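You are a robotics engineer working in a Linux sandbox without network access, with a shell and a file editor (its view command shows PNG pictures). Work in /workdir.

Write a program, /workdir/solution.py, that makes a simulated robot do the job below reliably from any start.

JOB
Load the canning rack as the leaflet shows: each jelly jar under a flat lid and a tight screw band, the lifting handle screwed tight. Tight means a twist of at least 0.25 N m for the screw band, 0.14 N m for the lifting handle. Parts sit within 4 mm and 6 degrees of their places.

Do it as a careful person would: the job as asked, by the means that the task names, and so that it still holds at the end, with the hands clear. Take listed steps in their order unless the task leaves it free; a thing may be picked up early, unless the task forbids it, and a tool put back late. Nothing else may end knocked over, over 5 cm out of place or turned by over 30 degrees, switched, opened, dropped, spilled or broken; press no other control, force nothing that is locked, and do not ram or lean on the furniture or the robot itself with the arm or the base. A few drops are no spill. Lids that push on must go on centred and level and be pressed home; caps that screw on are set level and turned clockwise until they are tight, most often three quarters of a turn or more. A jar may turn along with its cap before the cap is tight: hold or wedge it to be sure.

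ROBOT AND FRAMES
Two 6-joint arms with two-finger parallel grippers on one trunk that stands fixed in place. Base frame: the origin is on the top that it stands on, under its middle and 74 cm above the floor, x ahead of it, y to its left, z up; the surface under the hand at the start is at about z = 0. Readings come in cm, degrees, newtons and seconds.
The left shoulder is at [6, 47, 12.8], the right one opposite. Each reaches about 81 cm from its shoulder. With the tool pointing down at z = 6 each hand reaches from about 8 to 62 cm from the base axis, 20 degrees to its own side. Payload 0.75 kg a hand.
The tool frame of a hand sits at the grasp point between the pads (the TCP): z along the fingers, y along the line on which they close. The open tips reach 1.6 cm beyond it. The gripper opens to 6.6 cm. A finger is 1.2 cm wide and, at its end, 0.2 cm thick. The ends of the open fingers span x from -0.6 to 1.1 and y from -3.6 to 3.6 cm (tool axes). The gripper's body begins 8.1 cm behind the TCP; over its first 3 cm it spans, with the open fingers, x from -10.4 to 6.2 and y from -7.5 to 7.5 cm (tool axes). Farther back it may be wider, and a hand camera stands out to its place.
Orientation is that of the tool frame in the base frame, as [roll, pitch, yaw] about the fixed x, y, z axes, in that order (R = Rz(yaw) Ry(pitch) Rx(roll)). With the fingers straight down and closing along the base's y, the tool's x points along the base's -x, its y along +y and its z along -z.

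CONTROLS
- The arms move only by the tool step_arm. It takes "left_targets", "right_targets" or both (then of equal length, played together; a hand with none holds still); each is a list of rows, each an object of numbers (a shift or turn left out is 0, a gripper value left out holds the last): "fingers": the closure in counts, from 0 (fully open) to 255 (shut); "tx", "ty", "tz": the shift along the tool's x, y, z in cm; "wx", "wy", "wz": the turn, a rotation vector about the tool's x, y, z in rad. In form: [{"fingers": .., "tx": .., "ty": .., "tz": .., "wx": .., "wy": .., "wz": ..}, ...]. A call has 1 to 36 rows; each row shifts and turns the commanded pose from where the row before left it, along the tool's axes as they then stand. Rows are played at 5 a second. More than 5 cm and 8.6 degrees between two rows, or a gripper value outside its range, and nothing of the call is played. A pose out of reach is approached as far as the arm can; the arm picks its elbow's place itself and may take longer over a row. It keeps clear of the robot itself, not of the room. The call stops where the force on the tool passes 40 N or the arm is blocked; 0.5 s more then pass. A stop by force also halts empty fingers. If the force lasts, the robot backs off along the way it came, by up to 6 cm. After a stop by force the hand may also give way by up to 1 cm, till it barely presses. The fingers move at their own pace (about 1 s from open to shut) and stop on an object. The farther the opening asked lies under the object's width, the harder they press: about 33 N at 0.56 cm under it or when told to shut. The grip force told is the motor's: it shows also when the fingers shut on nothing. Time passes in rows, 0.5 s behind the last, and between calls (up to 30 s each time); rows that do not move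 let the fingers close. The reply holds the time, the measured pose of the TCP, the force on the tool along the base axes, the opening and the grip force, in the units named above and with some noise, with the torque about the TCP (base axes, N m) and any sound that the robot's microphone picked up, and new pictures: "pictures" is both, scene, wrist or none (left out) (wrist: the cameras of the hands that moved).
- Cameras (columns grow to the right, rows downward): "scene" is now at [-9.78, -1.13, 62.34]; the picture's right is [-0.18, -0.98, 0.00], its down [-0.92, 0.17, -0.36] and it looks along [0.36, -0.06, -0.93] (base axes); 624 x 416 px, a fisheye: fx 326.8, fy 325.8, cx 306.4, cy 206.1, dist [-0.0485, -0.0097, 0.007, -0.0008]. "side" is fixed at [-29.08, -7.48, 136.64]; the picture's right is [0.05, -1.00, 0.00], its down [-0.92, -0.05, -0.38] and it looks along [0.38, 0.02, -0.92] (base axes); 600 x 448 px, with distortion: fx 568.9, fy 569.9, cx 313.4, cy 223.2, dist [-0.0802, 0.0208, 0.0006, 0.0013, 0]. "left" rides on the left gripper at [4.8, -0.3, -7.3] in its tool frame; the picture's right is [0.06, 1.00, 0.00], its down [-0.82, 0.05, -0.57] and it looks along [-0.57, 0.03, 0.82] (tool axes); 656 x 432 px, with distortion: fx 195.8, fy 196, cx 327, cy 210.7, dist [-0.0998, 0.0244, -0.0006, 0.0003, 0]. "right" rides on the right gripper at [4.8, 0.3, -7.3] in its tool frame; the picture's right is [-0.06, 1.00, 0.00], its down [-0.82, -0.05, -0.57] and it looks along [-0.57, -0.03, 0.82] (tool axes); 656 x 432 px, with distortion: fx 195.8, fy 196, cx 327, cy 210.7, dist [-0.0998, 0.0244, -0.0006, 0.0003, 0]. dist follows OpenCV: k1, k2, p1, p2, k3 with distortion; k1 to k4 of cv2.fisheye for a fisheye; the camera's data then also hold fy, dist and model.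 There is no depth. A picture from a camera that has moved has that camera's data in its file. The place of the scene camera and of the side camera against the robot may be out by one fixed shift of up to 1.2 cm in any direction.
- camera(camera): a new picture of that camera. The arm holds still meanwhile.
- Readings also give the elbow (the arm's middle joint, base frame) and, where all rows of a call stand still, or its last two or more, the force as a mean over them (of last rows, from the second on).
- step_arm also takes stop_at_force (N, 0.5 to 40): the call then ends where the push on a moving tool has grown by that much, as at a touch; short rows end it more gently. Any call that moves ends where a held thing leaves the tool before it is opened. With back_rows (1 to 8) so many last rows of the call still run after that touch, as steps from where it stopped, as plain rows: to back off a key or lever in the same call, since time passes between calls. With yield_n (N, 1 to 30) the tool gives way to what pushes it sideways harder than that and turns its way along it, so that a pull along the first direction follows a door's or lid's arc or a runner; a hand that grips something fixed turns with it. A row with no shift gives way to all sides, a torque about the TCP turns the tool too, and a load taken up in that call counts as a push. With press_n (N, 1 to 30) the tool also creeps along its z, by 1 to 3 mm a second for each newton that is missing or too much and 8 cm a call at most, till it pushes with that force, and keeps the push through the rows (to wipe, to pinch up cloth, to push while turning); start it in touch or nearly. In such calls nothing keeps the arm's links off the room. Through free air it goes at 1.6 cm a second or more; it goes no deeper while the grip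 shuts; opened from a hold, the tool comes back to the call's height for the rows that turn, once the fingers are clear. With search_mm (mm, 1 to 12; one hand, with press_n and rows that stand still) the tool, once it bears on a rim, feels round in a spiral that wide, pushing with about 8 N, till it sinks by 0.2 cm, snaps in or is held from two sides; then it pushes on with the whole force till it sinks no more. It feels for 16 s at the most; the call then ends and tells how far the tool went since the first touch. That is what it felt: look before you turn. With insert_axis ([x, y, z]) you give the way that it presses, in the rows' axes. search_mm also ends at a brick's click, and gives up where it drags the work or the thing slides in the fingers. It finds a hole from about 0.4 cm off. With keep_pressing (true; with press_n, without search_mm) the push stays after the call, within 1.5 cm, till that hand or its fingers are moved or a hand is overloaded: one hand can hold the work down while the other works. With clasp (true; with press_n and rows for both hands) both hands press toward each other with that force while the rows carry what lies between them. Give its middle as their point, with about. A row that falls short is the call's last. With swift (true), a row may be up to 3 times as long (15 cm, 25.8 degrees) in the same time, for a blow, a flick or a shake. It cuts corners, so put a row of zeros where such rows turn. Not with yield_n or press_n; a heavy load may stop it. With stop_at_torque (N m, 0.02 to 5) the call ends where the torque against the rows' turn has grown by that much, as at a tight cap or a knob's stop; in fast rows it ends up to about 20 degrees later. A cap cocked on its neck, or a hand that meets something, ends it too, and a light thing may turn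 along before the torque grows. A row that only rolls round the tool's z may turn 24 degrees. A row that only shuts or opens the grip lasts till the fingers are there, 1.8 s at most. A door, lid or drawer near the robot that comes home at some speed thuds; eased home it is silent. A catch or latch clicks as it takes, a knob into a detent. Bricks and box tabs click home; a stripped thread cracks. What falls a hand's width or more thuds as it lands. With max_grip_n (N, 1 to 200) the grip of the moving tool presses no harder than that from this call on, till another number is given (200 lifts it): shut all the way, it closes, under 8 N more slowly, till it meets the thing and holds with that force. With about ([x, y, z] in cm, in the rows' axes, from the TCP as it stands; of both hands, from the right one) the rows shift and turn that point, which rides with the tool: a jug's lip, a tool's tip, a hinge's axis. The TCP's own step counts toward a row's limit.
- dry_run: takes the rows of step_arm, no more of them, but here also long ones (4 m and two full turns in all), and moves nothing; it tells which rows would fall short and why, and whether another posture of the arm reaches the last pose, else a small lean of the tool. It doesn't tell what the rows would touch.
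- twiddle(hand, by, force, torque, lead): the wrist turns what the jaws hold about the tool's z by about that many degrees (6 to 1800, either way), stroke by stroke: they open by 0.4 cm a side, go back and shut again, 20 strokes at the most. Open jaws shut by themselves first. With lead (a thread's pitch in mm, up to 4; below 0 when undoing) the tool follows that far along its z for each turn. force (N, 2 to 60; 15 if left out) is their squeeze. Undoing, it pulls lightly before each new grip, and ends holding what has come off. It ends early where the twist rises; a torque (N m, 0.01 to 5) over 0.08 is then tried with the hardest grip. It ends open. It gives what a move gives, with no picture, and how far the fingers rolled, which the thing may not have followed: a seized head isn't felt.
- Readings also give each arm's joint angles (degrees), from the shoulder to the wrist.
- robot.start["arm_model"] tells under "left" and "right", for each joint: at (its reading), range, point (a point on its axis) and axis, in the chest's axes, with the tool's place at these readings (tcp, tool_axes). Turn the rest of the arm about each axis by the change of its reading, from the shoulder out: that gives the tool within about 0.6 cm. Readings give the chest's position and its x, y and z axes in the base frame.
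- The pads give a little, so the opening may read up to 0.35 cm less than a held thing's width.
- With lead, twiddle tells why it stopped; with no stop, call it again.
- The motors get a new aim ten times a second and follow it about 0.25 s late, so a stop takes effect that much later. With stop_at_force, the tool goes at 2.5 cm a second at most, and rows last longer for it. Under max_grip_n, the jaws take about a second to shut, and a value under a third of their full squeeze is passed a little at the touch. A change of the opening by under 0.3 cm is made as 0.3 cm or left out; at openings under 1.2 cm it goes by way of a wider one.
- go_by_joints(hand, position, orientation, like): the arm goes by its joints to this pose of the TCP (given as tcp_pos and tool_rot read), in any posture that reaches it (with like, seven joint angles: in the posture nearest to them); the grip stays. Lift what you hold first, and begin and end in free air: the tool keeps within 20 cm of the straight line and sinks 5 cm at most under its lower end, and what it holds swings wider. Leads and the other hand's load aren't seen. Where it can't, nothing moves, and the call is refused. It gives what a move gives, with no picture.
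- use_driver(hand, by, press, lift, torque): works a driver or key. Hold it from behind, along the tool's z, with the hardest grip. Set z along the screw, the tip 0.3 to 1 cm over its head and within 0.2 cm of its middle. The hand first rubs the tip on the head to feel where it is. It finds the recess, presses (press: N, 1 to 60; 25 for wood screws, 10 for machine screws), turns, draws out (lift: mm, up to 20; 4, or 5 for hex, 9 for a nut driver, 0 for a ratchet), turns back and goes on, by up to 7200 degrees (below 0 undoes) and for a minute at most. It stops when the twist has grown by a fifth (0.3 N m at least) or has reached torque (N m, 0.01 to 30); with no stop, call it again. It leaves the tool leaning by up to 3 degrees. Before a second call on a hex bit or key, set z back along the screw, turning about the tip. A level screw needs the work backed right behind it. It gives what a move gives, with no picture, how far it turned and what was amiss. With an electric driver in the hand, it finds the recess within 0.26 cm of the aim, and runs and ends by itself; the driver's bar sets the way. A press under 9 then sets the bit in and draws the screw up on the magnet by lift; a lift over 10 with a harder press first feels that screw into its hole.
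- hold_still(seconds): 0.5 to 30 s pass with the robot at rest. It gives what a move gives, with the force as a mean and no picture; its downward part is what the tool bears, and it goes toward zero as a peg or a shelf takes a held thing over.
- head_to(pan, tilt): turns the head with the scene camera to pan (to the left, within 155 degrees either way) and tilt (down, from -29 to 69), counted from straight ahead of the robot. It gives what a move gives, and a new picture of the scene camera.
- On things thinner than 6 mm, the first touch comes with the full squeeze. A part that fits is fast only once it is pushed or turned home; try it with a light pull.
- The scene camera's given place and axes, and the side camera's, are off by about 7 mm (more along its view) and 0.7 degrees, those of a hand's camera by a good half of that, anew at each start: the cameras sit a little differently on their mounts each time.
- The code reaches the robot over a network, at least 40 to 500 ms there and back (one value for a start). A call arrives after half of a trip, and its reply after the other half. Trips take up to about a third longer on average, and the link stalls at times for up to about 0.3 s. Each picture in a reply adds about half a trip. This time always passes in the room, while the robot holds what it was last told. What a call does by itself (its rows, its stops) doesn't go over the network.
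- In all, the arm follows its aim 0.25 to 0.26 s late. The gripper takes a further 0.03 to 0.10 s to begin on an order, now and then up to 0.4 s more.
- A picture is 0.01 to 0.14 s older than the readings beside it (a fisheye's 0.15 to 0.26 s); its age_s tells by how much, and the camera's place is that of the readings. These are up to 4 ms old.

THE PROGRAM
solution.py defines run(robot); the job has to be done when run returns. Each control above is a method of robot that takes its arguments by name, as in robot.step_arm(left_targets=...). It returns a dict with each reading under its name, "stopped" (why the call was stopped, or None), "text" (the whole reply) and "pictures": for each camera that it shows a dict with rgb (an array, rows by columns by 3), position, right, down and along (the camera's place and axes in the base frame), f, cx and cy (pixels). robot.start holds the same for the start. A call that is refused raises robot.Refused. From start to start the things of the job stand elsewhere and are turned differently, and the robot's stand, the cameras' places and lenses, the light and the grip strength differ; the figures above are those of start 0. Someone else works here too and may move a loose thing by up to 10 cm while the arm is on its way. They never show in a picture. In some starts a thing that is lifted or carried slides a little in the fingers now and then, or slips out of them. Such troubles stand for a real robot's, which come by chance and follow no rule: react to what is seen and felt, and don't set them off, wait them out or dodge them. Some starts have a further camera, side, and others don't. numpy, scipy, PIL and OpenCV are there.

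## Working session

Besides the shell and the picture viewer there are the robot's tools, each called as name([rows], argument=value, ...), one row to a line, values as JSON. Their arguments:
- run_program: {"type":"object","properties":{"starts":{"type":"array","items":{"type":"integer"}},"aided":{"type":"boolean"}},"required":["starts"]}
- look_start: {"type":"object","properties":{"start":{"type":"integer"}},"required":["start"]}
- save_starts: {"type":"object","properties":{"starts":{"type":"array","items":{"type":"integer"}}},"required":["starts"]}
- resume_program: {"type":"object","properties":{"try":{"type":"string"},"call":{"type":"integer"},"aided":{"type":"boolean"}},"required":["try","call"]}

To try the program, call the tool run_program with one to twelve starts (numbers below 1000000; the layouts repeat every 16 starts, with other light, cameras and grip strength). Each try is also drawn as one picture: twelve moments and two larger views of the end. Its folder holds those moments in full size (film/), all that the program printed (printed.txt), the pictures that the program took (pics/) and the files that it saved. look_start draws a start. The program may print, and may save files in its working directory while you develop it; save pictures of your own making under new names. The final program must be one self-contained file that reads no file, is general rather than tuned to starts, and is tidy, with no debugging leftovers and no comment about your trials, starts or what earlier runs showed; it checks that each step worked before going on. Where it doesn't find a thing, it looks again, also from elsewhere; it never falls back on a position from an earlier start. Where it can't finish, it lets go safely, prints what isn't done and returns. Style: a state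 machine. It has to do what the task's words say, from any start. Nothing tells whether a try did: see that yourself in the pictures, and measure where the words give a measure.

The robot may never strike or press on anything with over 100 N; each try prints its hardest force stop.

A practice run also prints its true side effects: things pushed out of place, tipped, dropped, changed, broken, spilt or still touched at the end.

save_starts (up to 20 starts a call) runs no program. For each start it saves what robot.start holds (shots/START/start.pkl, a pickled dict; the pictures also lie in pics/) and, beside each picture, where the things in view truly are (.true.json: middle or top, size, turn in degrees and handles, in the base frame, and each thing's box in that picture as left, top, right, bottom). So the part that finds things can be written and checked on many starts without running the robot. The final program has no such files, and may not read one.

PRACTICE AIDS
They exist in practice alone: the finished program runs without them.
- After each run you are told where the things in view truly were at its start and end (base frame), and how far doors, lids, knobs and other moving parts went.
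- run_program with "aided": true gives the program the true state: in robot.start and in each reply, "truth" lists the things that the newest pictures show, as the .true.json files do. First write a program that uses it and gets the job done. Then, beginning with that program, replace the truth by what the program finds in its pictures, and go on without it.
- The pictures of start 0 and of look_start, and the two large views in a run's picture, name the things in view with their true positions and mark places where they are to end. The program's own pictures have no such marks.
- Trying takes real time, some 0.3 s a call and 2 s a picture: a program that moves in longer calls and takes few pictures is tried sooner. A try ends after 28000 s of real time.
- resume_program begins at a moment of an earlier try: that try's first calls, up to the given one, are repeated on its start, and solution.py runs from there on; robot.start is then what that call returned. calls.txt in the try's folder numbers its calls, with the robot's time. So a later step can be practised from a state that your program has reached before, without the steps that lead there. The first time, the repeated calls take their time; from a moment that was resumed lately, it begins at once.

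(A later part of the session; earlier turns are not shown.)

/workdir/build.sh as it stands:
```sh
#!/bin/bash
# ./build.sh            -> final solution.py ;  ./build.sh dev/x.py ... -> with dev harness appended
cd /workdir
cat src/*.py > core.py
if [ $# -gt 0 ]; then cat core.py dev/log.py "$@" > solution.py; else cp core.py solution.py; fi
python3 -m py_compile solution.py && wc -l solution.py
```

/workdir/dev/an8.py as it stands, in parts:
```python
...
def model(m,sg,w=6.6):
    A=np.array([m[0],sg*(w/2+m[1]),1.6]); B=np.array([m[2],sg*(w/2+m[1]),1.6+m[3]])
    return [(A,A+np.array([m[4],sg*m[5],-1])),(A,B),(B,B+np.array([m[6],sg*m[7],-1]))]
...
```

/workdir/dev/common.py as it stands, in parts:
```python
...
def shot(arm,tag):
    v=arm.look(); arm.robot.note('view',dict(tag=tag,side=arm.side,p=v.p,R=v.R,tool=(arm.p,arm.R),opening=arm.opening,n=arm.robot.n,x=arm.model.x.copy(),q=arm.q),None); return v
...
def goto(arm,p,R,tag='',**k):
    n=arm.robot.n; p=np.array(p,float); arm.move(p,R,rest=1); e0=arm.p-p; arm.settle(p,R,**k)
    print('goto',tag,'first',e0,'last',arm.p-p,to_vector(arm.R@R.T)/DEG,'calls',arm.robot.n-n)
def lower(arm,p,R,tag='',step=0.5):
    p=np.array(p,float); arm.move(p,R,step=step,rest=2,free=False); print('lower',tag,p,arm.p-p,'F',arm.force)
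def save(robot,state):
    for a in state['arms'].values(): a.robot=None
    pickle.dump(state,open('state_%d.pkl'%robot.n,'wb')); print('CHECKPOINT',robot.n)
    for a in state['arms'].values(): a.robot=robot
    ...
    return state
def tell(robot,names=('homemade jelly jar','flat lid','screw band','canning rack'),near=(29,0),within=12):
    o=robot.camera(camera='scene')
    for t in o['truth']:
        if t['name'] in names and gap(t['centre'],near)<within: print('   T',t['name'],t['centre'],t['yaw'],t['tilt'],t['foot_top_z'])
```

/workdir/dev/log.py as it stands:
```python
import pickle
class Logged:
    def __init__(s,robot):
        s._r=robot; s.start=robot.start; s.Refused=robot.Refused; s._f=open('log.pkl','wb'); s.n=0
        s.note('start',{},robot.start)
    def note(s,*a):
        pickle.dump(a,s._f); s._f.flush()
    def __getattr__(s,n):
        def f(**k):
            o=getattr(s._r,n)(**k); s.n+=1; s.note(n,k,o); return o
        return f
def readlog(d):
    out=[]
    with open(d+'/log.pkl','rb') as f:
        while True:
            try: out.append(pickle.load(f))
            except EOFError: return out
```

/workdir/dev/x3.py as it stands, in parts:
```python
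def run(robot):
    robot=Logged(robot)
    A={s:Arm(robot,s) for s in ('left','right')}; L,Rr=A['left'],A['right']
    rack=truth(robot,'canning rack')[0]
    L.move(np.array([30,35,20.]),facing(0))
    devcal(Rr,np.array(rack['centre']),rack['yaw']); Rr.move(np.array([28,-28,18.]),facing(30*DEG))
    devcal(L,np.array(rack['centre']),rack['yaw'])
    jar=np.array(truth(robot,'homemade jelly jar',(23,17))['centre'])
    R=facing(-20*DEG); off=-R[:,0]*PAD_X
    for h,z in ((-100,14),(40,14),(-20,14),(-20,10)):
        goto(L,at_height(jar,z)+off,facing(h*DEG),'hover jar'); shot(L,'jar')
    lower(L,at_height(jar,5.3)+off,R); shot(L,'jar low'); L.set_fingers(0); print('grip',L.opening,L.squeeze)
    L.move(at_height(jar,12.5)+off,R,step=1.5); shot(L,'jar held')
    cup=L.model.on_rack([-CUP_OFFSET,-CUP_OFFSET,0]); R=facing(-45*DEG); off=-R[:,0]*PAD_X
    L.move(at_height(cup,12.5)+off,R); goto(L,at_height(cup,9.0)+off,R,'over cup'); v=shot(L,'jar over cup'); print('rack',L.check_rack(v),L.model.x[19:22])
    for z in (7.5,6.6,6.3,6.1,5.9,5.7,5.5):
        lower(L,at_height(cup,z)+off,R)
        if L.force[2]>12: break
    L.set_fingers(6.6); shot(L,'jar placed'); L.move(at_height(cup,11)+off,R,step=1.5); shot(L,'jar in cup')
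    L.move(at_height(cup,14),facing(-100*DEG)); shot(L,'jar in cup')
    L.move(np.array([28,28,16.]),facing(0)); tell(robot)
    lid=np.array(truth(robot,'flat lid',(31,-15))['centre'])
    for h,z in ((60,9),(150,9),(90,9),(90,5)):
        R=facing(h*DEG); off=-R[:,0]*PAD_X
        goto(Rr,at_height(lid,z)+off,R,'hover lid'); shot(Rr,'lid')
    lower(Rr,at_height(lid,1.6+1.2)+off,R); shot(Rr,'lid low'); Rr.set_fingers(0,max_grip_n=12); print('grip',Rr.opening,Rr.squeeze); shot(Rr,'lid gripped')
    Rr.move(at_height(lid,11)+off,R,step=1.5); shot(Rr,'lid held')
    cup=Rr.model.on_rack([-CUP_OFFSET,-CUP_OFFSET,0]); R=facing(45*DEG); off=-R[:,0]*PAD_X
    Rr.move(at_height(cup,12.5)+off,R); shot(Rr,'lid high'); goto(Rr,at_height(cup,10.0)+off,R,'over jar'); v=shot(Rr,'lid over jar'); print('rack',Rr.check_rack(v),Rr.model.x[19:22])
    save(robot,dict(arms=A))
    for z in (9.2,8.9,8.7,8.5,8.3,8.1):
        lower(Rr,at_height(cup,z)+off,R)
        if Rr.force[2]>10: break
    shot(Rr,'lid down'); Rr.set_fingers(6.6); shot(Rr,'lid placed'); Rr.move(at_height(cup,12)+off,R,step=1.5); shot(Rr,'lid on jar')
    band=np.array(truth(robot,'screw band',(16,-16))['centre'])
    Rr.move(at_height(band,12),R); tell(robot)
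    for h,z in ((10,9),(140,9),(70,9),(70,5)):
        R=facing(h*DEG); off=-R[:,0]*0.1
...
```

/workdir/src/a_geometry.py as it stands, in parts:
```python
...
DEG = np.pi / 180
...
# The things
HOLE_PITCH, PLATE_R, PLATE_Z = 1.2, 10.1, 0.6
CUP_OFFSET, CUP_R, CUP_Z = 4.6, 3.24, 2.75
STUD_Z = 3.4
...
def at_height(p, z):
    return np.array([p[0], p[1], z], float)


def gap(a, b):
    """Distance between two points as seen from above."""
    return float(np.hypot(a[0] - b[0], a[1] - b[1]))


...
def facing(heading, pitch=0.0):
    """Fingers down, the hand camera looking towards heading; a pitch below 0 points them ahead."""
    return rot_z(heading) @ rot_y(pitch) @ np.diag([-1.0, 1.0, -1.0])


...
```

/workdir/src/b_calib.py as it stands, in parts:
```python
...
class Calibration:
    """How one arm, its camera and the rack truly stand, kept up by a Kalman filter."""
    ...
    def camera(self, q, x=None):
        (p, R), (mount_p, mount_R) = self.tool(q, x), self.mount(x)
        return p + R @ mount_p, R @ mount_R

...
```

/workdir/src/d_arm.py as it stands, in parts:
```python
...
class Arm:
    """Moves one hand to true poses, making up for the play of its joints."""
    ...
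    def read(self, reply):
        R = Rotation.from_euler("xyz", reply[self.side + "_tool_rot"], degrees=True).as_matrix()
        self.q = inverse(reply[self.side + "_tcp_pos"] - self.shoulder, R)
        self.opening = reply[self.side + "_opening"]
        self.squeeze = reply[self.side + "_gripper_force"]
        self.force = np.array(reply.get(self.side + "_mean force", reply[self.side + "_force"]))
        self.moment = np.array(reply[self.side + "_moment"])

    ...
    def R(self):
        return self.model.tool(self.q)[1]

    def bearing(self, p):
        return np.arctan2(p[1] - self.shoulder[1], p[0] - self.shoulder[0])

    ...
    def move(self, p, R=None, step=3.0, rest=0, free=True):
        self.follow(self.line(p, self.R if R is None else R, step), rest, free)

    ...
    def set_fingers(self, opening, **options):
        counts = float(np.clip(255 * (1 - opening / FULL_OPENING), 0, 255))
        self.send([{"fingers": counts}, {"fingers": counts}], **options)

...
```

View /workdir/pics/a.png

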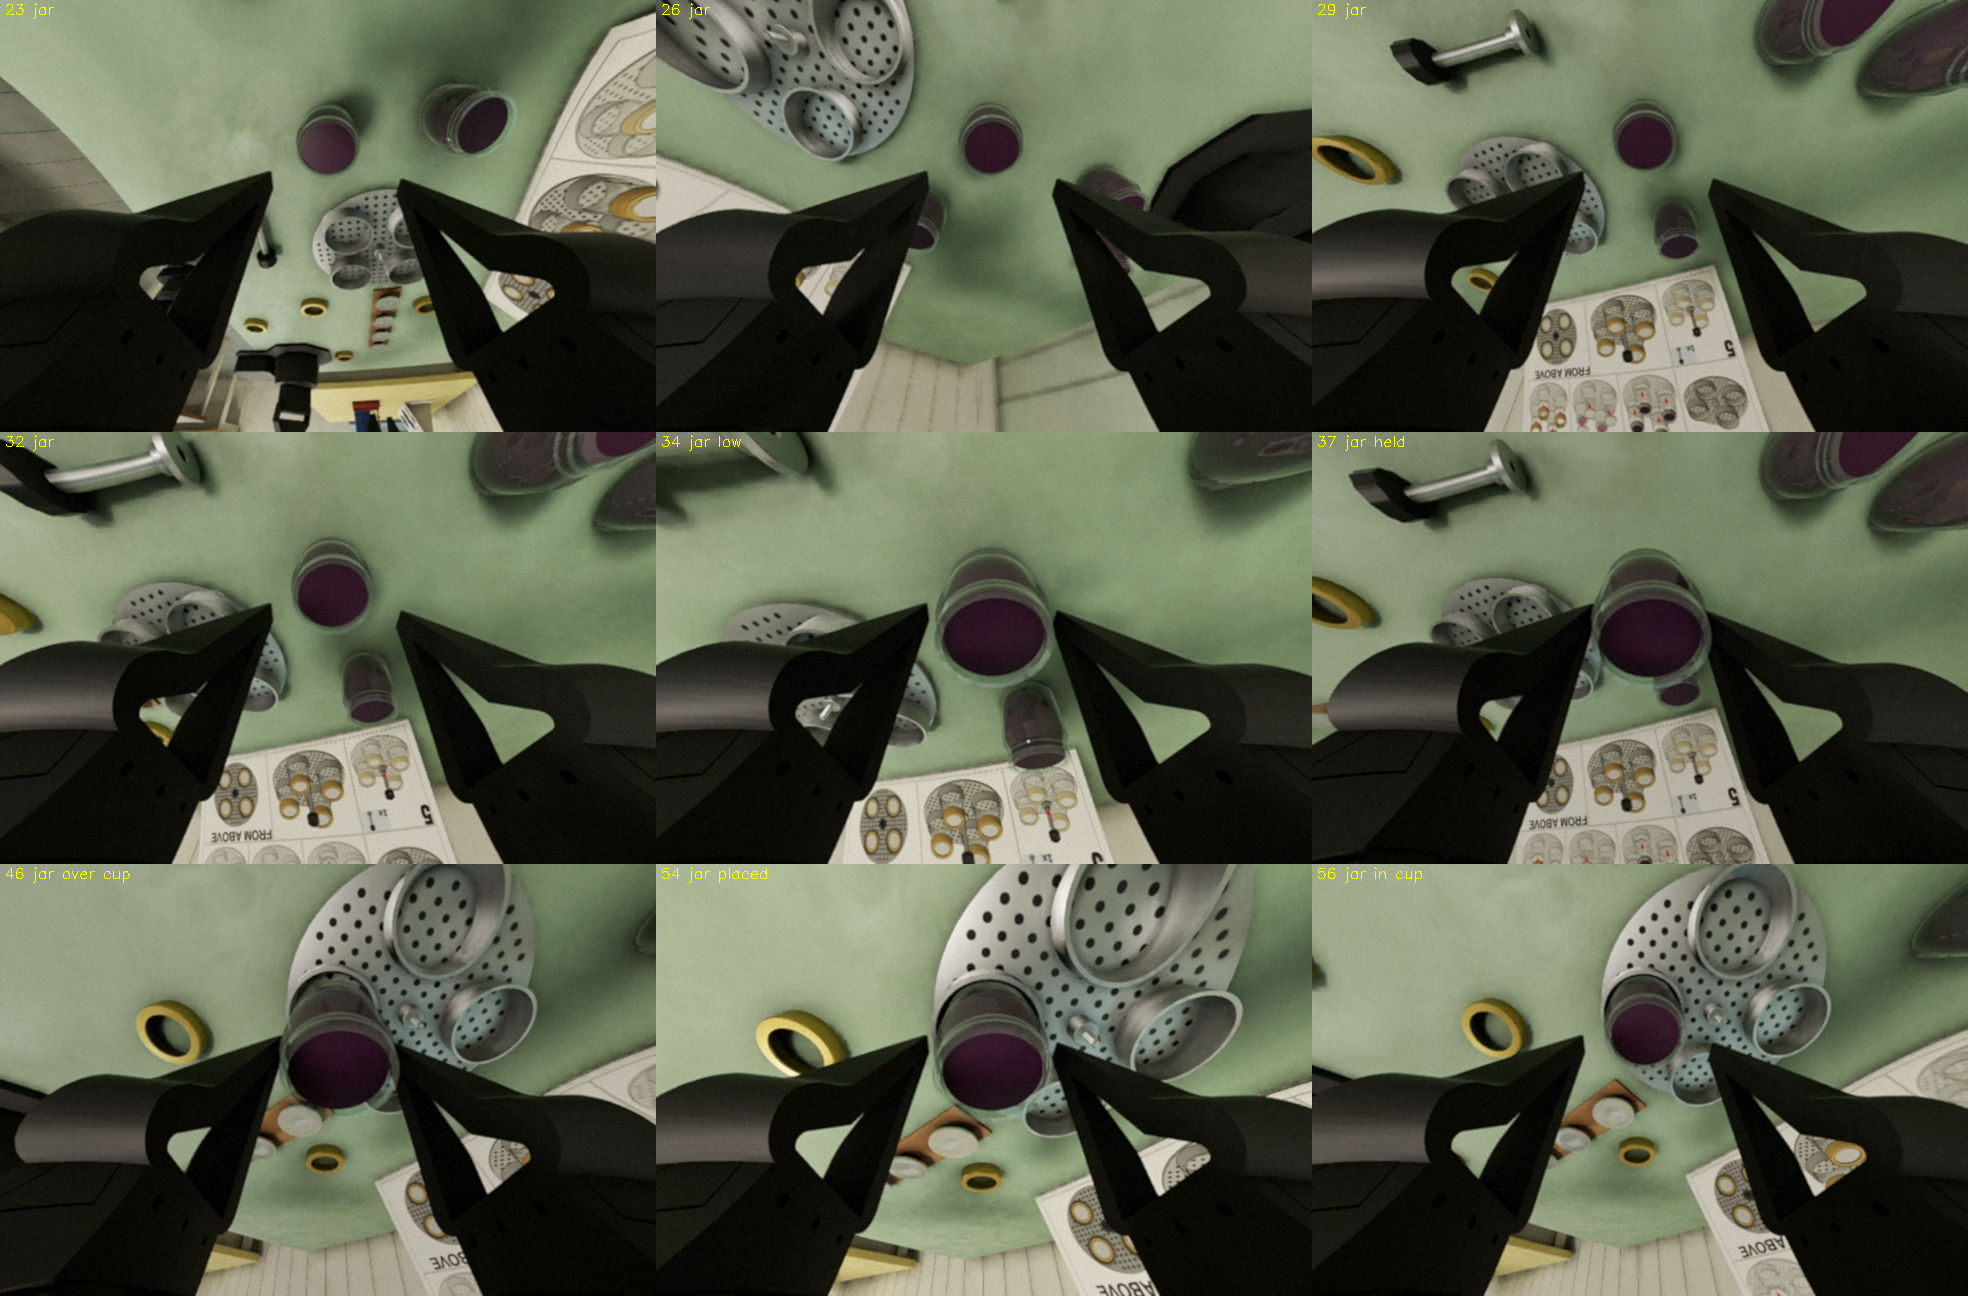

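View /workdir/pics/b.png

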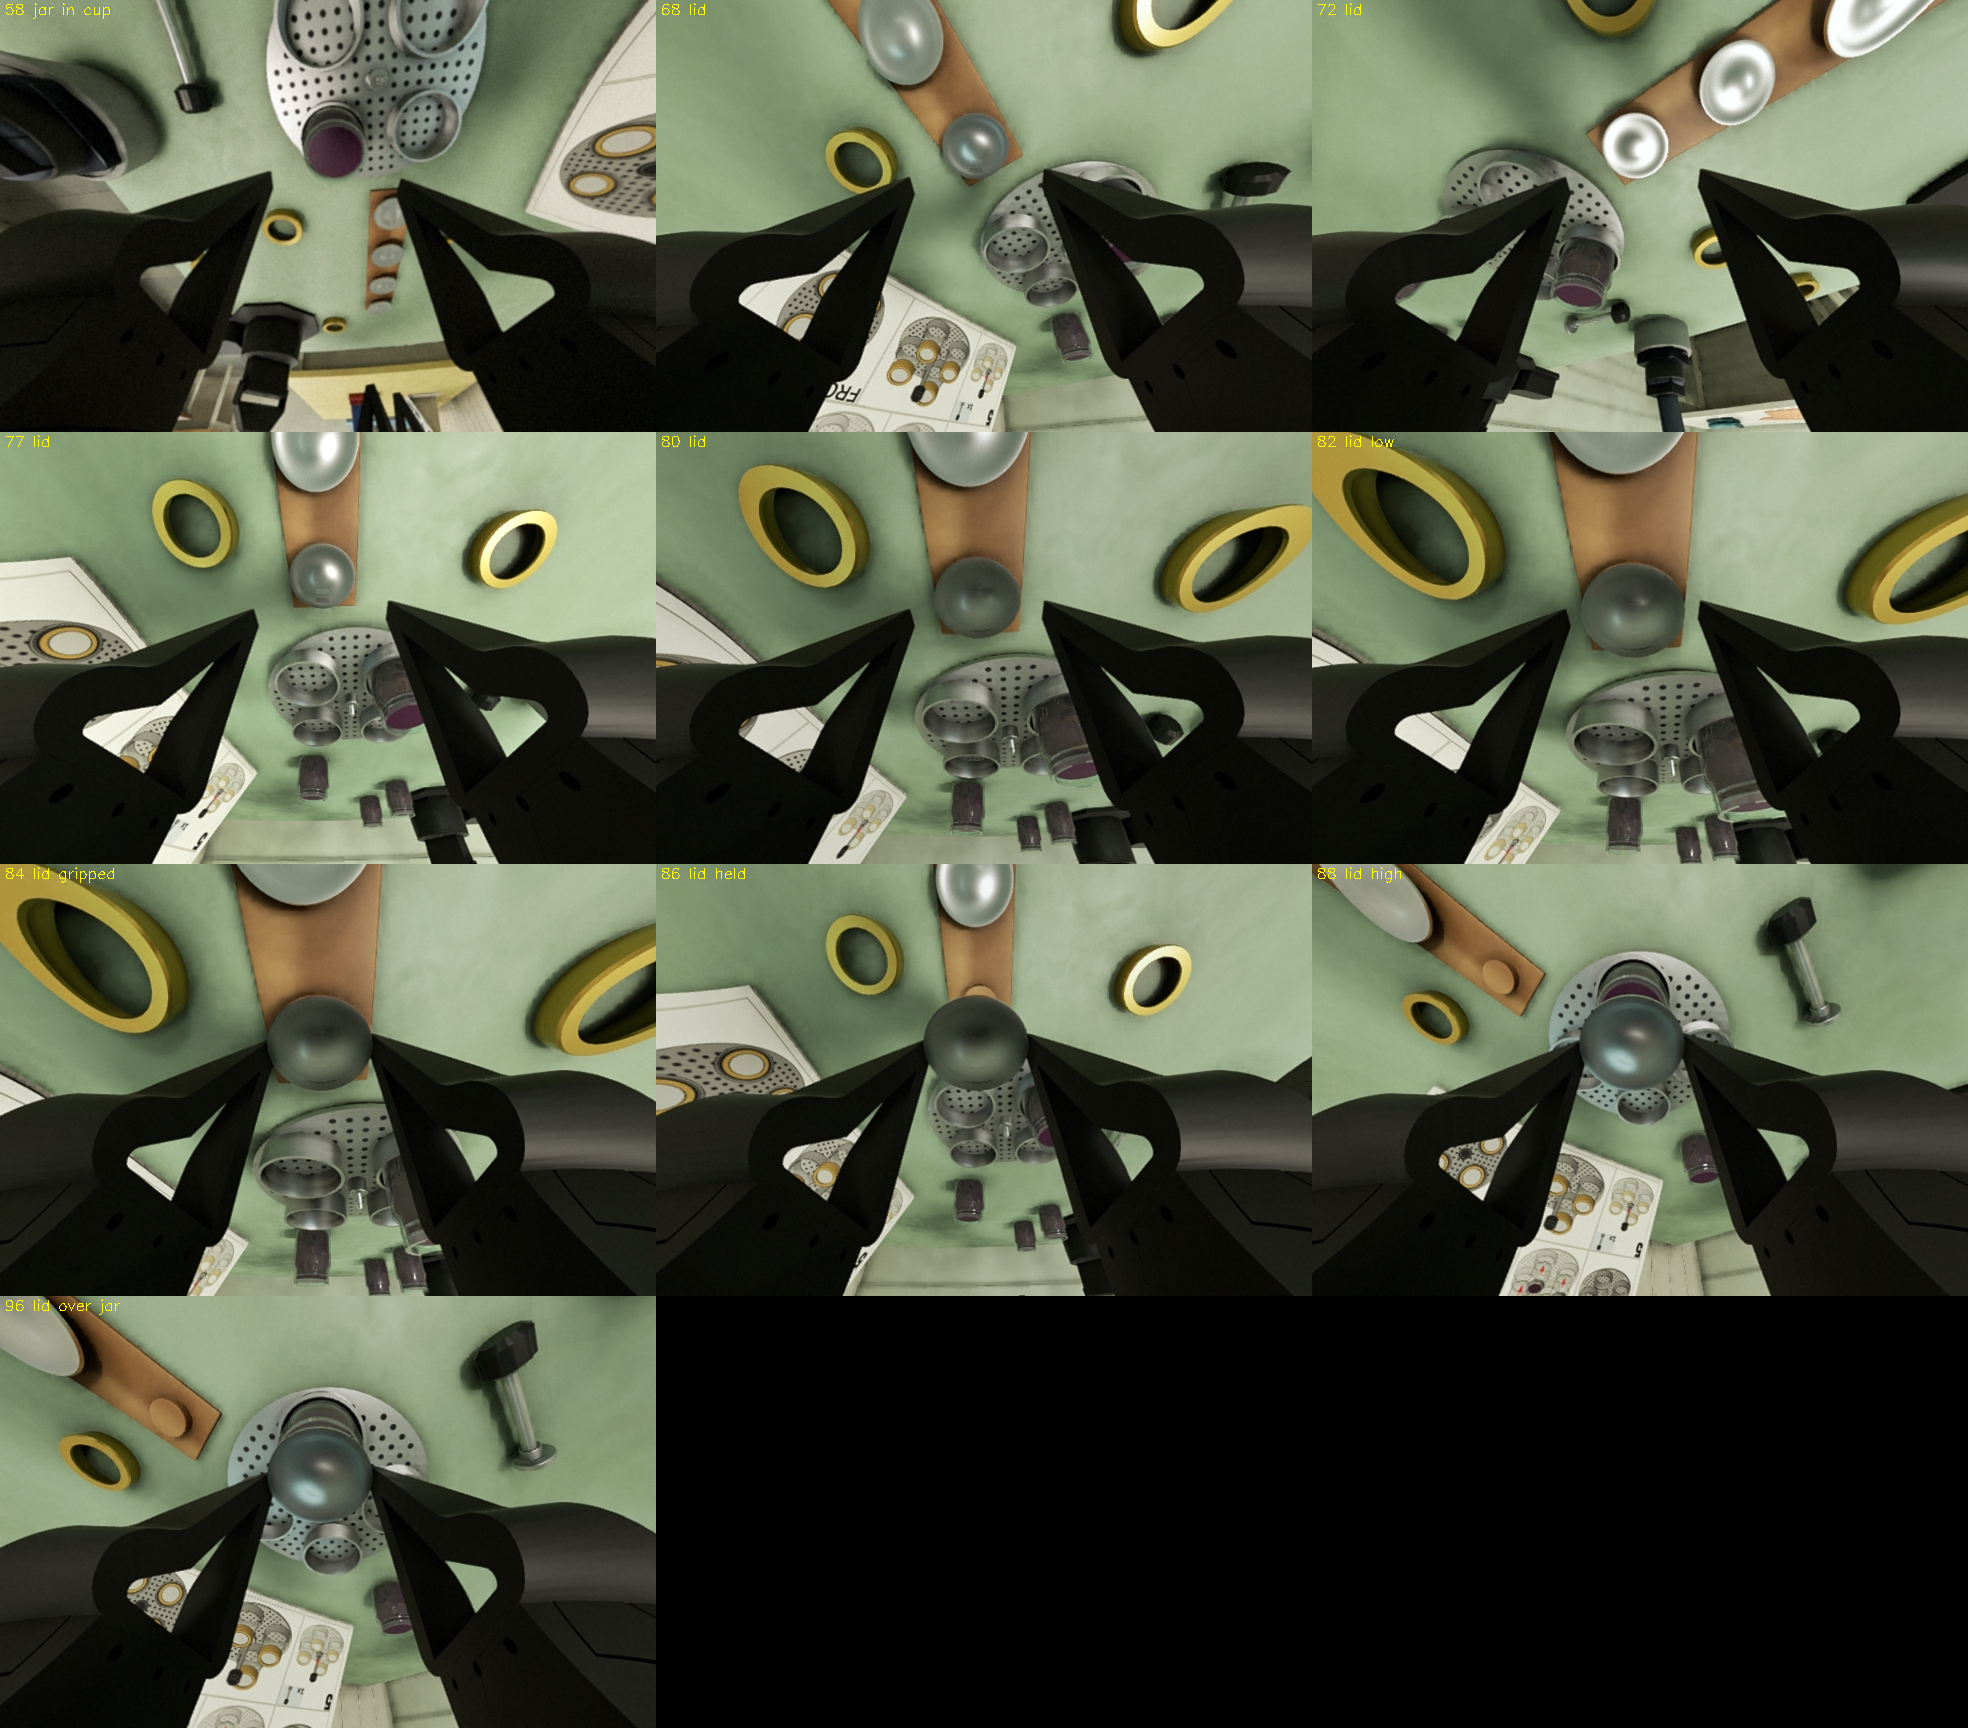

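```bash
cd /workdir && tail -8 runs/006_start0/calls.txt | cut -c1-200; head -3 runs/006_start0/calls.txt | cut -c1-200
sed -i 's/HOLE_PITCH, PLATE_R, PLATE_Z = 1.2, 10.1, 0.6/HOLE_PITCH, PLATE_R, PLATE_Z = 1.2, 10.1, 0.7/; s/CUP_OFFSET, CUP_R, CUP_Z = 4.6, 3.24, 2.75/CUP_OFFSET, CUP_R, CUP_Z = 4.6, 3.24, 2.85/' src/a_geometry.py
python3 - <<'E'
import re
s=open('dev/common.py').read()
i=s.index('def save('); j=s.index('def tell(')
s=s[:i]+'''def save(robot,A,**extra):
    st={s:dict(q=a.q,aim=a.aim,x=a.model.x,P=a.model.P,mp=a.model.mount_p,mR=a.model.mount_R,shoulder=a.shoulder,opening=a.opening) for s,a in A.items()}
    st.update(extra); pickle.dump(st,open('state_%d.pkl'%robot.n,'wb')); print('CHECKPOINT',robot.n)
def load(robot,path):
    st=pickle.load(open(path,'rb')); A={}
    for s in ('left','right'):
        a=Arm.__new__(Arm); d=st[s]; a.robot,a.side,a.sign,a.shoulder=robot,s,(1 if s=='left' else -1),d['shoulder']
        a.q,a.aim,a.opening=d['q'],d['aim'],d['opening']; a.model=Calibration(a.shoulder,d['mp'],d['mR']); a.model.x,a.model.P=d['x'],d['P']; A[s]=a
        a.read(robot.start)
    robot.n=int(path.split('_')[-1][:-4])
    return A,st
'''+s[j:]
open('dev/common.py','w').write(s)
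s=open('dev/x3.py').read().replace('save(robot,dict(arms=A))','save(robot,A)')
s=s.replace("((-100,14),(40,14),(-20,14),(-20,10))","((-20,14),(-20,10))").replace("((60,9),(150,9),(90,9),(90,5))","((90,9),(90,5))")
open('dev/x3.py','w').write(s)
E
./build.sh dev/common.py dev/x3.py
```

```text
89 141.9 s step_arm
90 143.0 s step_arm
91 144.1 s step_arm
92 145.1 s step_arm
93 146.2 s step_arm
94 147.2 s step_arm
95 148.3 s step_arm
96 149.2 s step_arm
1 3.0 s step_arm
2 6.6 s step_arm
3 7.5 s step_arm
642 solution.py
```

run_program(starts=[0], aided=true)

```text
start 0: the program ran to its end; ended at 179 s after 119 calls; force stops 0; side effects: jel band2 is still touched; picture: runs/007_start0/film.png
truly, at the start (base frame, cm): canning rack middle [28.8, 0.0, 1.7], turned -90.0 degrees; homemade jelly jar middle [23.5, 41.8, 3.3], turned 177.0 degrees; flat lid middle [31.1, -15.4, 1.7], turned -91.0 degrees; homemade jelly jar middle [18.1, 31.9, 3.3], turned 58.0 degrees; flat lid middle [30.9, -23.4, 1.7], turned -91.0 degrees; homemade jelly jar middle [23.1, 17.6, 3.3], turned -145.0 degrees; flat lid middle [30.7, -31.4, 1.7], turned -91.0 degrees; homemade jelly jar middle [35.4, 18.2, 3.3], turned 0.0 degrees; flat lid middle [30.5, -39.4, 1.7], turned -91.0 degrees; screw band middle [40.0, -19.7, 0.7], turned 70.0 degrees; screw band middle [0.4, -23.9, 0.7], turned -41.0 degrees; screw band middle [16.0, -16.5, 0.7], turned -64.0 degrees; screw band middle [20.3, -47.8, 0.7], turned 54.0 degrees; lifting handle middle [12.0, 5.2, 1.5], turned -96.0 degrees; lid board middle [30.8, -27.4, 0.7], turned -91.0 degrees; leaflet middle [59.4, 3.3, 13.3], turned -84.0 degrees
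truly, at the end (base frame, cm): canning rack middle [28.8, -0.1, 1.7], turned -90.0 degrees; homemade jelly jar middle [23.5, 41.8, 3.3], turned 177.0 degrees; flat lid middle [24.1, -4.6, 7.3], turned -140.0 degrees; homemade jelly jar middle [18.1, 31.9, 3.3], turned 58.0 degrees; flat lid middle [30.9, -23.4, 1.7], turned -91.0 degrees; homemade jelly jar middle [24.2, -4.6, 4.0], turned -173.0 degrees; flat lid middle [30.7, -31.4, 1.7], turned -91.0 degrees; homemade jelly jar middle [35.4, 18.2, 3.3], turned 0.0 degrees; flat lid middle [30.5, -39.4, 1.7], turned -91.0 degrees; screw band middle [40.0, -19.7, 0.7], turned 70.0 degrees; screw band middle [0.4, -23.9, 0.7], turned -41.0 degrees; screw band middle [24.2, -4.7, 9.0], turned 93.0 degrees; screw band middle [20.3, -47.8, 0.7], turned 54.0 degrees; lifting handle middle [12.0, 5.2, 1.5], turned -96.0 degrees; lid board middle [30.8, -27.4, 0.7], turned -91.0 degrees; leaflet middle [59.4, 3.3, 13.3], turned -84.0 degrees
28 -0.5  -0.25] [-0.34 -0.33  0.04] [28.8 -0. ] 0.1699880077827248
goto hover jar first [-0.05  0.2   0.17] last [-0.07  0.01  0.11] [-0.22  0.   -0.02] calls 3
goto hover jar first [-0.07  0.   -0.05] last [-0.07  0.   -0.05] [-0.13  0.13 -0.03] calls 1
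lower  [23.35 17.51  5.3 ] [-0.   -0.1   0.03] F [ 2.24 -1.8   5.88]
grip 5.51 32.7
goto over cup first [-0.08 -0.15 -0.48] last [ 0.06 -0.13 -0.28] [ 0.12 -0.08  0.02] calls 7
rack True [28.8 -0.   0. ]
lower  [24.4  -4.81  7.5 ] [ 0.15 -0.26  0.23] F [  5.6  -17.97   1.47]
lower  [24.4  -4.81  6.6 ] [ 0.04 -0.11 -0.23] F [ 2.2  -5.66  3.35]
lower  [24.4  -4.81  6.3 ] [ 0.16 -0.09  0.06] F [ 1.33 -3.89 -1.27]
lower  [24.4  -4.81  6.1 ] [ 0.13 -0.2   0.06] F [  5.6  -15.34   0.96]
lower  [24.4  -4.81  5.9 ] [ 0.06 -0.22  0.05] F [  6.32 -17.67   0.35]
lower  [24.4  -4.81  5.7 ] [ 0.05 -0.21  0.25] F [ 2.07 -5.7  -2.68]
lower  [24.4  -4.81  5.5 ] [ 0.05 -0.2   0.45] F [ 2.35 -8.94 -0.74]
   T canning rack [28.8, -0.1, 1.7] -90.0 0 [0.0, 3.4]
   T homemade jelly jar [24.2, -4.8, 4.0] -171.0 0 [0.7, 7.3]
goto hover lid first [0.05 0.09 0.2 ] last [-0.02  0.06 -0.01] [ 0.14  0.22 -0.05] calls 7
goto hover lid first [-0.16  0.1   0.1 ] last [-0.02  0.01  0.07] [-0.27 -0.13  0.29] calls 6
lower  [ 31.1  -15.13   2.8 ] [-0.15  0.1   0.05] F [0.56 1.58 4.87]
grip 4.85 10.0
goto over jar first [-0.    0.03  0.03] last [-0.    0.03  0.03] [-0.   -0.29  0.03] calls 1
rack True [28.78 -0.12  0.01]
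CHECKPOINT 78
lower  [24.39 -4.41  9.2 ] [0.03 0.06 0.17] F [0.54 3.06 5.22]
lower  [24.39 -4.41  8.9 ] [ 0.07 -0.02 -0.11] F [1.77 2.73 4.9 ]
lower  [24.39 -4.41  8.7 ] [-0.05  0.02 -0.01] F [1.07 0.85 6.66]
lower  [24.39 -4.41  8.5 ] [-0.04  0.02  0.2 ] F [-0.06  1.56 11.88]
   T canning rack [28.8, -0.1, 1.7] -90.0 0 [0.0, 3.4]
   T flat lid [24.1, -4.6, 7.3] -140.0 0 [7.1, 7.6]
   T homemade jelly jar [24.2, -4.6, 4.0] -173.0 0 [0.7, 7.3]
goto hover band first [-0.12  0.12  0.13] last [-0.04  0.03 -0.  ] [ 0.13 -0.07  0.08] calls 6
goto hover band first [0.03 0.08 0.05] last [-0.05  0.01  0.14] [ 0.   -0.19  0.19] calls 3
goto hover band first [0.02 0.19 0.14] last [-0.05 -0.03 -0.  ] [-0.12  0.06 -0.11] calls 5
goto hover band first [0.05 0.13 0.16] last [ 0.01 -0.04 -0.07] [-0.14  0.02 -0.19] calls 2
lower  [ 16.03 -16.41   2.  ] [ 0.02 -0.08  0.08] F [0.76 1.93 5.68]
grip 5.55 33.6
goto over jar first [ 0.03 -0.06  0.06] last [ 0.03 -0.06  0.06] [ 0.09 -0.1   0.46] calls 1
rack True [28.77 -0.1   0.01]
CHECKPOINT 119
```

```bash
cd /workdir && cat > dev/x4.py <<'E'
def tell2(arm,tag=''):
    o=arm.robot.camera(camera='scene')
    print('   ',tag,' | '.join('%s %s y%s t%s'%(t['name'][-4:],t['centre'],t['yaw'],t['tilt']) for t in o['truth'] if gap(t['centre'],(29,0))<10))
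def run(robot):
    robot=Logged(robot); A,st=load(robot,'/workdir/runs/007_start0/state_119.pkl'); L,Rr=A['left'],A['right']
    cup=np.array([24.15,-4.62,0]); R=facing(Rr.bearing(cup)+160*DEG); off=-R[:,0]*0.1
    for z in (9.6,9.2,8.9,8.7,8.5,8.3,8.1,7.9):
        lower(Rr,at_height(cup,z)+off,R)
        if Rr.force[2]>12: break
    tell2(Rr); shot(Rr,'band down')
    for k in range(13):
        o=robot.step_arm(right_targets=[{'wz':12*DEG}]*2+[{'tz':0}]*2,press_n=8); Rr.read(o)
        print(k,'p',Rr.p,'q6',Rr.q[5]/DEG,'F',Rr.force,'M',Rr.moment,o['stopped'],[x for x in o if x not in ('text','pictures','truth') and not x.startswith(('left','right','chest','head','time','stopped'))]); tell2(Rr)
    print(o['text'])
    Rr.aim=Rr.q.copy(); shot(Rr,'turned'); save(robot,A)
E
./build.sh dev/common.py dev/x4.py
```

```text
613 solution.py
```

resume_program(try="007_start0", call=119, aided=true)

```text
start 0: the program ran to its end; ended at 209 s after 33 calls; force stops 0; side effects: jel band2 is still touched; picture: runs/008_start0/film.png
truly, at the start (base frame, cm): canning rack middle [28.8, 0.0, 1.7], turned -90.0 degrees; homemade jelly jar middle [23.5, 41.8, 3.3], turned 177.0 degrees; flat lid middle [31.1, -15.4, 1.7], turned -91.0 degrees; homemade jelly jar middle [18.1, 31.9, 3.3], turned 58.0 degrees; flat lid middle [30.9, -23.4, 1.7], turned -91.0 degrees; homemade jelly jar middle [23.1, 17.6, 3.3], turned -145.0 degrees; flat lid middle [30.7, -31.4, 1.7], turned -91.0 degrees; homemade jelly jar middle [35.4, 18.2, 3.3], turned 0.0 degrees; flat lid middle [30.5, -39.4, 1.7], turned -91.0 degrees; screw band middle [40.0, -19.7, 0.7], turned 70.0 degrees; screw band middle [0.4, -23.9, 0.7], turned -41.0 degrees; screw band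 middle [16.0, -16.5, 0.7], turned -64.0 degrees; screw band middle [20.3, -47.8, 0.7], turned 54.0 degrees; lifting handle middle [12.0, 5.2, 1.5], turned -96.0 degrees; lid board middle [30.8, -27.4, 0.7], turned -91.0 degrees; leaflet middle [59.4, 3.3, 13.3], turned -84.0 degrees
truly, at the end (base frame, cm): canning rack middle [28.8, -0.1, 1.7], turned -90.0 degrees; homemade jelly jar middle [23.5, 41.8, 3.3], turned 177.0 degrees; flat lid middle [24.2, -4.5, 7.3], turned -164.0 degrees; homemade jelly jar middle [18.1, 31.9, 3.3], turned 58.0 degrees; flat lid middle [30.9, -23.4, 1.7], turned -91.0 degrees; homemade jelly jar middle [24.2, -4.5, 4.0], turned 163.0 degrees; flat lid middle [30.7, -31.4, 1.7], turned -91.0 degrees; homemade jelly jar middle [35.4, 18.2, 3.3], turned 0.0 degrees; flat lid middle [30.5, -39.4, 1.7], turned -91.0 degrees; screw band middle [40.0, -19.7, 0.7], turned 70.0 degrees; screw band middle [0.4, -23.9, 0.7], turned -41.0 degrees; screw band middle [24.2, -4.5, 7.2], turned 141.0 degrees; screw band middle [20.3, -47.8, 0.7], turned 54.0 degrees; lifting handle middle [12.0, 5.2, 1.5], turned -96.0 degrees; lid board middle [30.8, -27.4, 0.7], turned -91.0 degrees; leaflet middle [59.4, 3.3, 13.3], turned -84.0 degrees
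-0.22 -1.38 10.37] M [ 0.07 -0.38  0.08] None []
     rack [28.8, -0.1, 1.7] y-90.0 t0 |  lid [24.3, -4.6, 7.3] y-162.0 t0 |  jar [24.3, -4.6, 4.0] y165.0 t0 | band [24.3, -4.6, 7.4] y-75.0 t0
7 p [24.33 -4.6   8.59] q6 28.678712136253523 F [ 0.81  0.06 12.98] M [ 0.23 -0.3   0.08] None []
     rack [28.8, -0.1, 1.7] y-90.0 t0 |  lid [24.2, -4.6, 7.3] y-162.0 t0 |  jar [24.3, -4.6, 4.0] y165.0 t0 | band [24.3, -4.6, 7.4] y-99.0 t0
8 p [24.33 -4.62  8.54] q6 52.80010030740328 F [ 1.4   2.27 15.74] M [ 0.09 -0.25  0.12] None []
     rack [28.8, -0.1, 1.7] y-90.0 t0 |  lid [24.2, -4.5, 7.3] y-162.0 t0 |  jar [24.3, -4.6, 4.0] y165.0 t0 | band [24.3, -4.6, 7.3] y-123.0 t0
9 p [24.34 -4.63  8.52] q6 76.73036928167534 F [ 2.39  3.41 15.31] M [ 0.11 -0.2   0.08] None []
     rack [28.8, -0.1, 1.7] y-90.0 t0 |  lid [24.2, -4.5, 7.3] y-162.0 t0 |  jar [24.3, -4.6, 4.0] y165.0 t0 | band [24.3, -4.6, 7.3] y-147.0 t0
10 p [24.32 -4.65  8.48] q6 100.34651309305539 F [ 1.78  2.62 16.46] M [-0.51  0.07  0.11] None []
     rack [28.8, -0.1, 1.7] y-90.0 t0 |  lid [24.2, -4.5, 7.3] y-163.0 t0 |  jar [24.3, -4.6, 4.0] y164.0 t0 | band [24.3, -4.6, 7.3] y-171.0 t0
11 p [24.25 -4.64  8.46] q6 124.7421044564271 F [ 1.4   1.44 14.18] M [-0.42  0.2   0.06] None []
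     rack [28.8, -0.1, 1.7] y-90.0 t0 |  lid [24.2, -4.5, 7.3] y-163.0 t0 |  jar [24.2, -4.5, 4.0] y163.0 t0 | band [24.2, -4.5, 7.2] y165.0 t0
12 p [24.22 -4.64  8.43] q6 148.88562516296267 F [ 0.66  0.66 11.25] M [-0.39  0.06  0.03] None []
     rack [28.8, -0.1, 1.7] y-90.0 t0 |  lid [24.2, -4.5, 7.3] y-164.0 t0 |  jar [24.2, -4.5, 4.0] y163.0 t0 | band [24.2, -4.5, 7.2] y141.0 t0
time: 207.7
left_tcp_pos: [27.76, 27.92, 16.86]
left_tool_rot: [-178.5, 2.4, -177.8]
left_force: [0.6, -0.2, 0.6]
left_mean force: [0.5, -0.28, -0.3]
left_moment: [0.0, 0.01, 0.01]
left_opening: 6.59
left_gripper_force: 0.0
left_joint angles: [41.6, -13.6, 0.0, 116.3, -0.5, 74.7, 43.9]
left_elbow: [4.99, 47.91, 43.41]
right_tcp_pos: [24.37, -4.69, 8.64]
right_tool_rot: [179.2, 0.1, 98.2]
right_force: [1.2, 2.8, 14.4]
right_mean force: [0.66, 0.66, 11.25]
right_moment: [-0.39, 0.06, 0.03]
right_opening: 5.55
right_gripper_force: 32.5
right_joint angles: [66.8, 23.6, 0.0, 84.5, -0.8, 71.5, 148.9]
right_elbow: [12.9, -30.88, 37.88]
right joints allow a turn about the tool's z of: [20.0, -320.0]
chest position: [-0.0, 0.01, 12.8]
chest axes: [[1.0, 0.0, 0.0001], [0.0, 1.0, 0.0], [-0.0001, 0.0, 1.0]]
head pan, tilt: [-10.3, 68.8]
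CHECKPOINT 152
```

```bash
cd /workdir && head -36 runs/008_start0/printed.txt | cut -c1-220; tail -3 runs/008_start0/calls.txt
```

```text
lower  [24.08 -4.69  9.6 ] [-0.06  0.12 -0.1 ] F [1.65 2.76 5.34]
lower  [24.08 -4.69  9.2 ] [-0.08  0.01 -0.04] F [0.98 3.03 4.49]
lower  [24.08 -4.69  8.9 ] [-0.01  0.03  0.  ] F [1.24 3.18 7.33]
lower  [24.08 -4.69  8.7 ] [0.01 0.04 0.2 ] F [ 2.51  8.45 15.08]
     rack [28.8, -0.1, 1.7] y-90.0 t0 |  lid [24.1, -4.5, 7.3] y-140.0 t0 |  jar [24.2, -4.6, 4.0] y-173.0 t0 | band [24.2, -4.6, 7.6] y92.0 t0
0 p [24.1  -4.64  8.86] q6 -139.30335876003275 F [ 2.49  6.51 12.16] M [-0.59  0.09  0.06] None []
     rack [28.8, -0.1, 1.7] y-90.0 t0 |  lid [24.1, -4.5, 7.3] y-141.0 t0 |  jar [24.2, -4.6, 4.0] y-174.0 t0 | band [24.2, -4.6, 7.6] y69.0 t0
1 p [24.16 -4.63  8.85] q6 -114.76433045695269 F [ 0.71  1.81 11.25] M [-0.58  0.23  0.04] None []
     rack [28.8, -0.1, 1.7] y-90.0 t0 |  lid [24.2, -4.6, 7.3] y-151.0 t0 |  jar [24.2, -4.6, 4.0] y176.0 t0 | band [24.2, -4.6, 7.6] y44.0 t0
2 p [24.19 -4.62  8.81] q6 -91.41063097987914 F [ 0.17  0.83 10.94] M [-0.62  0.23  0.06] None []
     rack [28.8, -0.1, 1.7] y-90.0 t0 |  lid [24.2, -4.6, 7.3] y-152.0 t0 |  jar [24.3, -4.6, 4.0] y175.0 t0 | band [24.3, -4.6, 7.5] y21.0 t0
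3 p [24.22 -4.6   8.76] q6 -67.46744193850459 F [ 3.18  6.29 14.75] M [-0.54  0.17  0.05] None []
     rack [28.8, -0.1, 1.7] y-90.0 t0 |  lid [24.2, -4.6, 7.3] y-153.0 t0 |  jar [24.3, -4.6, 4.0] y174.0 t0 | band [24.3, -4.6, 7.5] y-3.0 t0
4 p [24.25 -4.61  8.73] q6 -43.20396911105451 F [ 3.3   5.83 11.29] M [-0.37  0.24  0.06] None []
     rack [28.8, -0.1, 1.7] y-90.0 t0 |  lid [24.2, -4.6, 7.3] y-156.0 t0 |  jar [24.3, -4.6, 4.0] y171.0 t0 | band [24.3, -4.6, 7.5] y-27.0 t0
5 p [24.29 -4.64  8.68] q6 -19.539489796743755 F [ 2.74  5.83 11.7 ] M [-0.36  0.1   0.03] None []
     rack [28.8, -0.1, 1.7] y-90.0 t0 |  lid [24.2, -4.6, 7.3] y-161.0 t0 |  jar [24.3, -4.6, 4.0] y166.0 t0 | band [24.3, -4.6, 7.4] y-51.0 t0
6 p [24.33 -4.61  8.64] q6 4.582198093729199 F [-0.22 -1.38 10.37] M [ 0.07 -0.38  0.08] None []
     rack [28.8, -0.1, 1.7] y-90.0 t0 |  lid [24.3, -4.6, 7.3] y-162.0 t0 |  jar [24.3, -4.6, 4.0] y165.0 t0 | band [24.3, -4.6, 7.4] y-75.0 t0
7 p [24.33 -4.6   8.59] q6 28.678712136253523 F [ 0.81  0.06 12.98] M [ 0.23 -0.3   0.08] None []
     rack [28.8, -0.1, 1.7] y-90.0 t0 |  lid [24.2, -4.6, 7.3] y-162.0 t0 |  jar [24.3, -4.6, 4.0] y165.0 t0 | band [24.3, -4.6, 7.4] y-99.0 t0
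8 p [24.33 -4.62  8.54] q6 52.80010030740328 F [ 1.4   2.27 15.74] M [ 0.09 -0.25  0.12] None []
     rack [28.8, -0.1, 1.7] y-90.0 t0 |  lid [24.2, -4.5, 7.3] y-162.0 t0 |  jar [24.3, -4.6, 4.0] y165.0 t0 | band [24.3, -4.6, 7.3] y-123.0 t0
9 p [24.34 -4.63  8.52] q6 76.73036928167534 F [ 2.39  3.41 15.31] M [ 0.11 -0.2   0.08] None []
     rack [28.8, -0.1, 1.7] y-90.0 t0 |  lid [24.2, -4.5, 7.3] y-162.0 t0 |  jar [24.3, -4.6, 4.0] y165.0 t0 | band [24.3, -4.6, 7.3] y-147.0 t0
10 p [24.32 -4.65  8.48] q6 100.34651309305539 F [ 1.78  2.62 16.46] M [-0.51  0.07  0.11] None []
     rack [28.8, -0.1, 1.7] y-90.0 t0 |  lid [24.2, -4.5, 7.3] y-163.0 t0 |  jar [24.3, -4.6, 4.0] y164.0 t0 | band [24.3, -4.6, 7.3] y-171.0 t0
11 p [24.25 -4.64  8.46] q6 124.7421044564271 F [ 1.4   1.44 14.18] M [-0.42  0.2   0.06] None []
     rack [28.8, -0.1, 1.7] y-90.0 t0 |  lid [24.2, -4.5, 7.3] y-163.0 t0 |  jar [24.2, -4.5, 4.0] y163.0 t0 | band [24.2, -4.5, 7.2] y165.0 t0
12 p [24.22 -4.64  8.43] q6 148.88562516296267 F [ 0.66  0.66 11.25] M [-0.39  0.06  0.03] None []
     rack [28.8, -0.1, 1.7] y-90.0 t0 |  lid [24.2, -4.5, 7.3] y-164.0 t0 |  jar [24.2, -4.5, 4.0] y163.0 t0 | band [24.2, -4.5, 7.2] y141.0 t0
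time: 207.7
left_tcp_pos: [27.76, 27.92, 16.86]
left_tool_rot: [-178.5, 2.4, -177.8]
left_force: [0.6, -0.2, 0.6]
left_mean force: [0.5, -0.28, -0.3]
150 207.7 s step_arm
151 207.9 s camera
152 208.8 s step_arm
```

```bash
cd /workdir && cat >> dev/common.py <<'E'
def tell2(arm,tag='',near=(29,0)):
    o=arm.robot.camera(camera='scene')
    print('   ',tag,' | '.join('%s %s y%s t%s'%(t['name'][-4:],t['centre'],t['yaw'],t['tilt']) for t in o['truth'] if gap(t['centre'],near)<10))
def extra(o):
    return {x:o[x] for x in o if x not in ('text','pictures','truth') and not x.startswith(('left_','right_','chest','head','time'))}
E
cat > dev/x4.py <<'E'
def run(robot):
    robot=Logged(robot); A,st=load(robot,'/workdir/runs/008_start0/state_152.pkl'); L,Rr=A['left'],A['right']
    cup=np.array([24.2,-4.55,0]); R=facing(Rr.bearing(cup)+160*DEG); off=-R[:,0]*0.1
    Rr.set_fingers(6.6); Rr.aim=Rr.q.copy()
    Rr.move(at_height(cup,11)+off,Rr.R); goto(Rr,at_height(cup,9.8)+off,R); lower(Rr,at_height(cup,8.2)+off,R); Rr.set_fingers(0); print(Rr.opening,Rr.squeeze); tell2(Rr)
    save(robot,A)
    for k in range(13):
        o=robot.step_arm(right_targets=[{'wz':12*DEG}]*2+[{'tz':0}]*2,press_n=8 if k<8 else 8+(k-7)*4); Rr.read(o)
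        print(k,'p',Rr.p,'q6 %.1f'%(Rr.q[5]/DEG),'F',Rr.force,'M',Rr.moment,o['stopped']); tell2(Rr)
    print(o['text'])
    Rr.aim=Rr.q.copy(); shot(Rr,'turned'); save(robot,A)
E
./build.sh dev/common.py dev/x4.py
```

```text
614 solution.py
```

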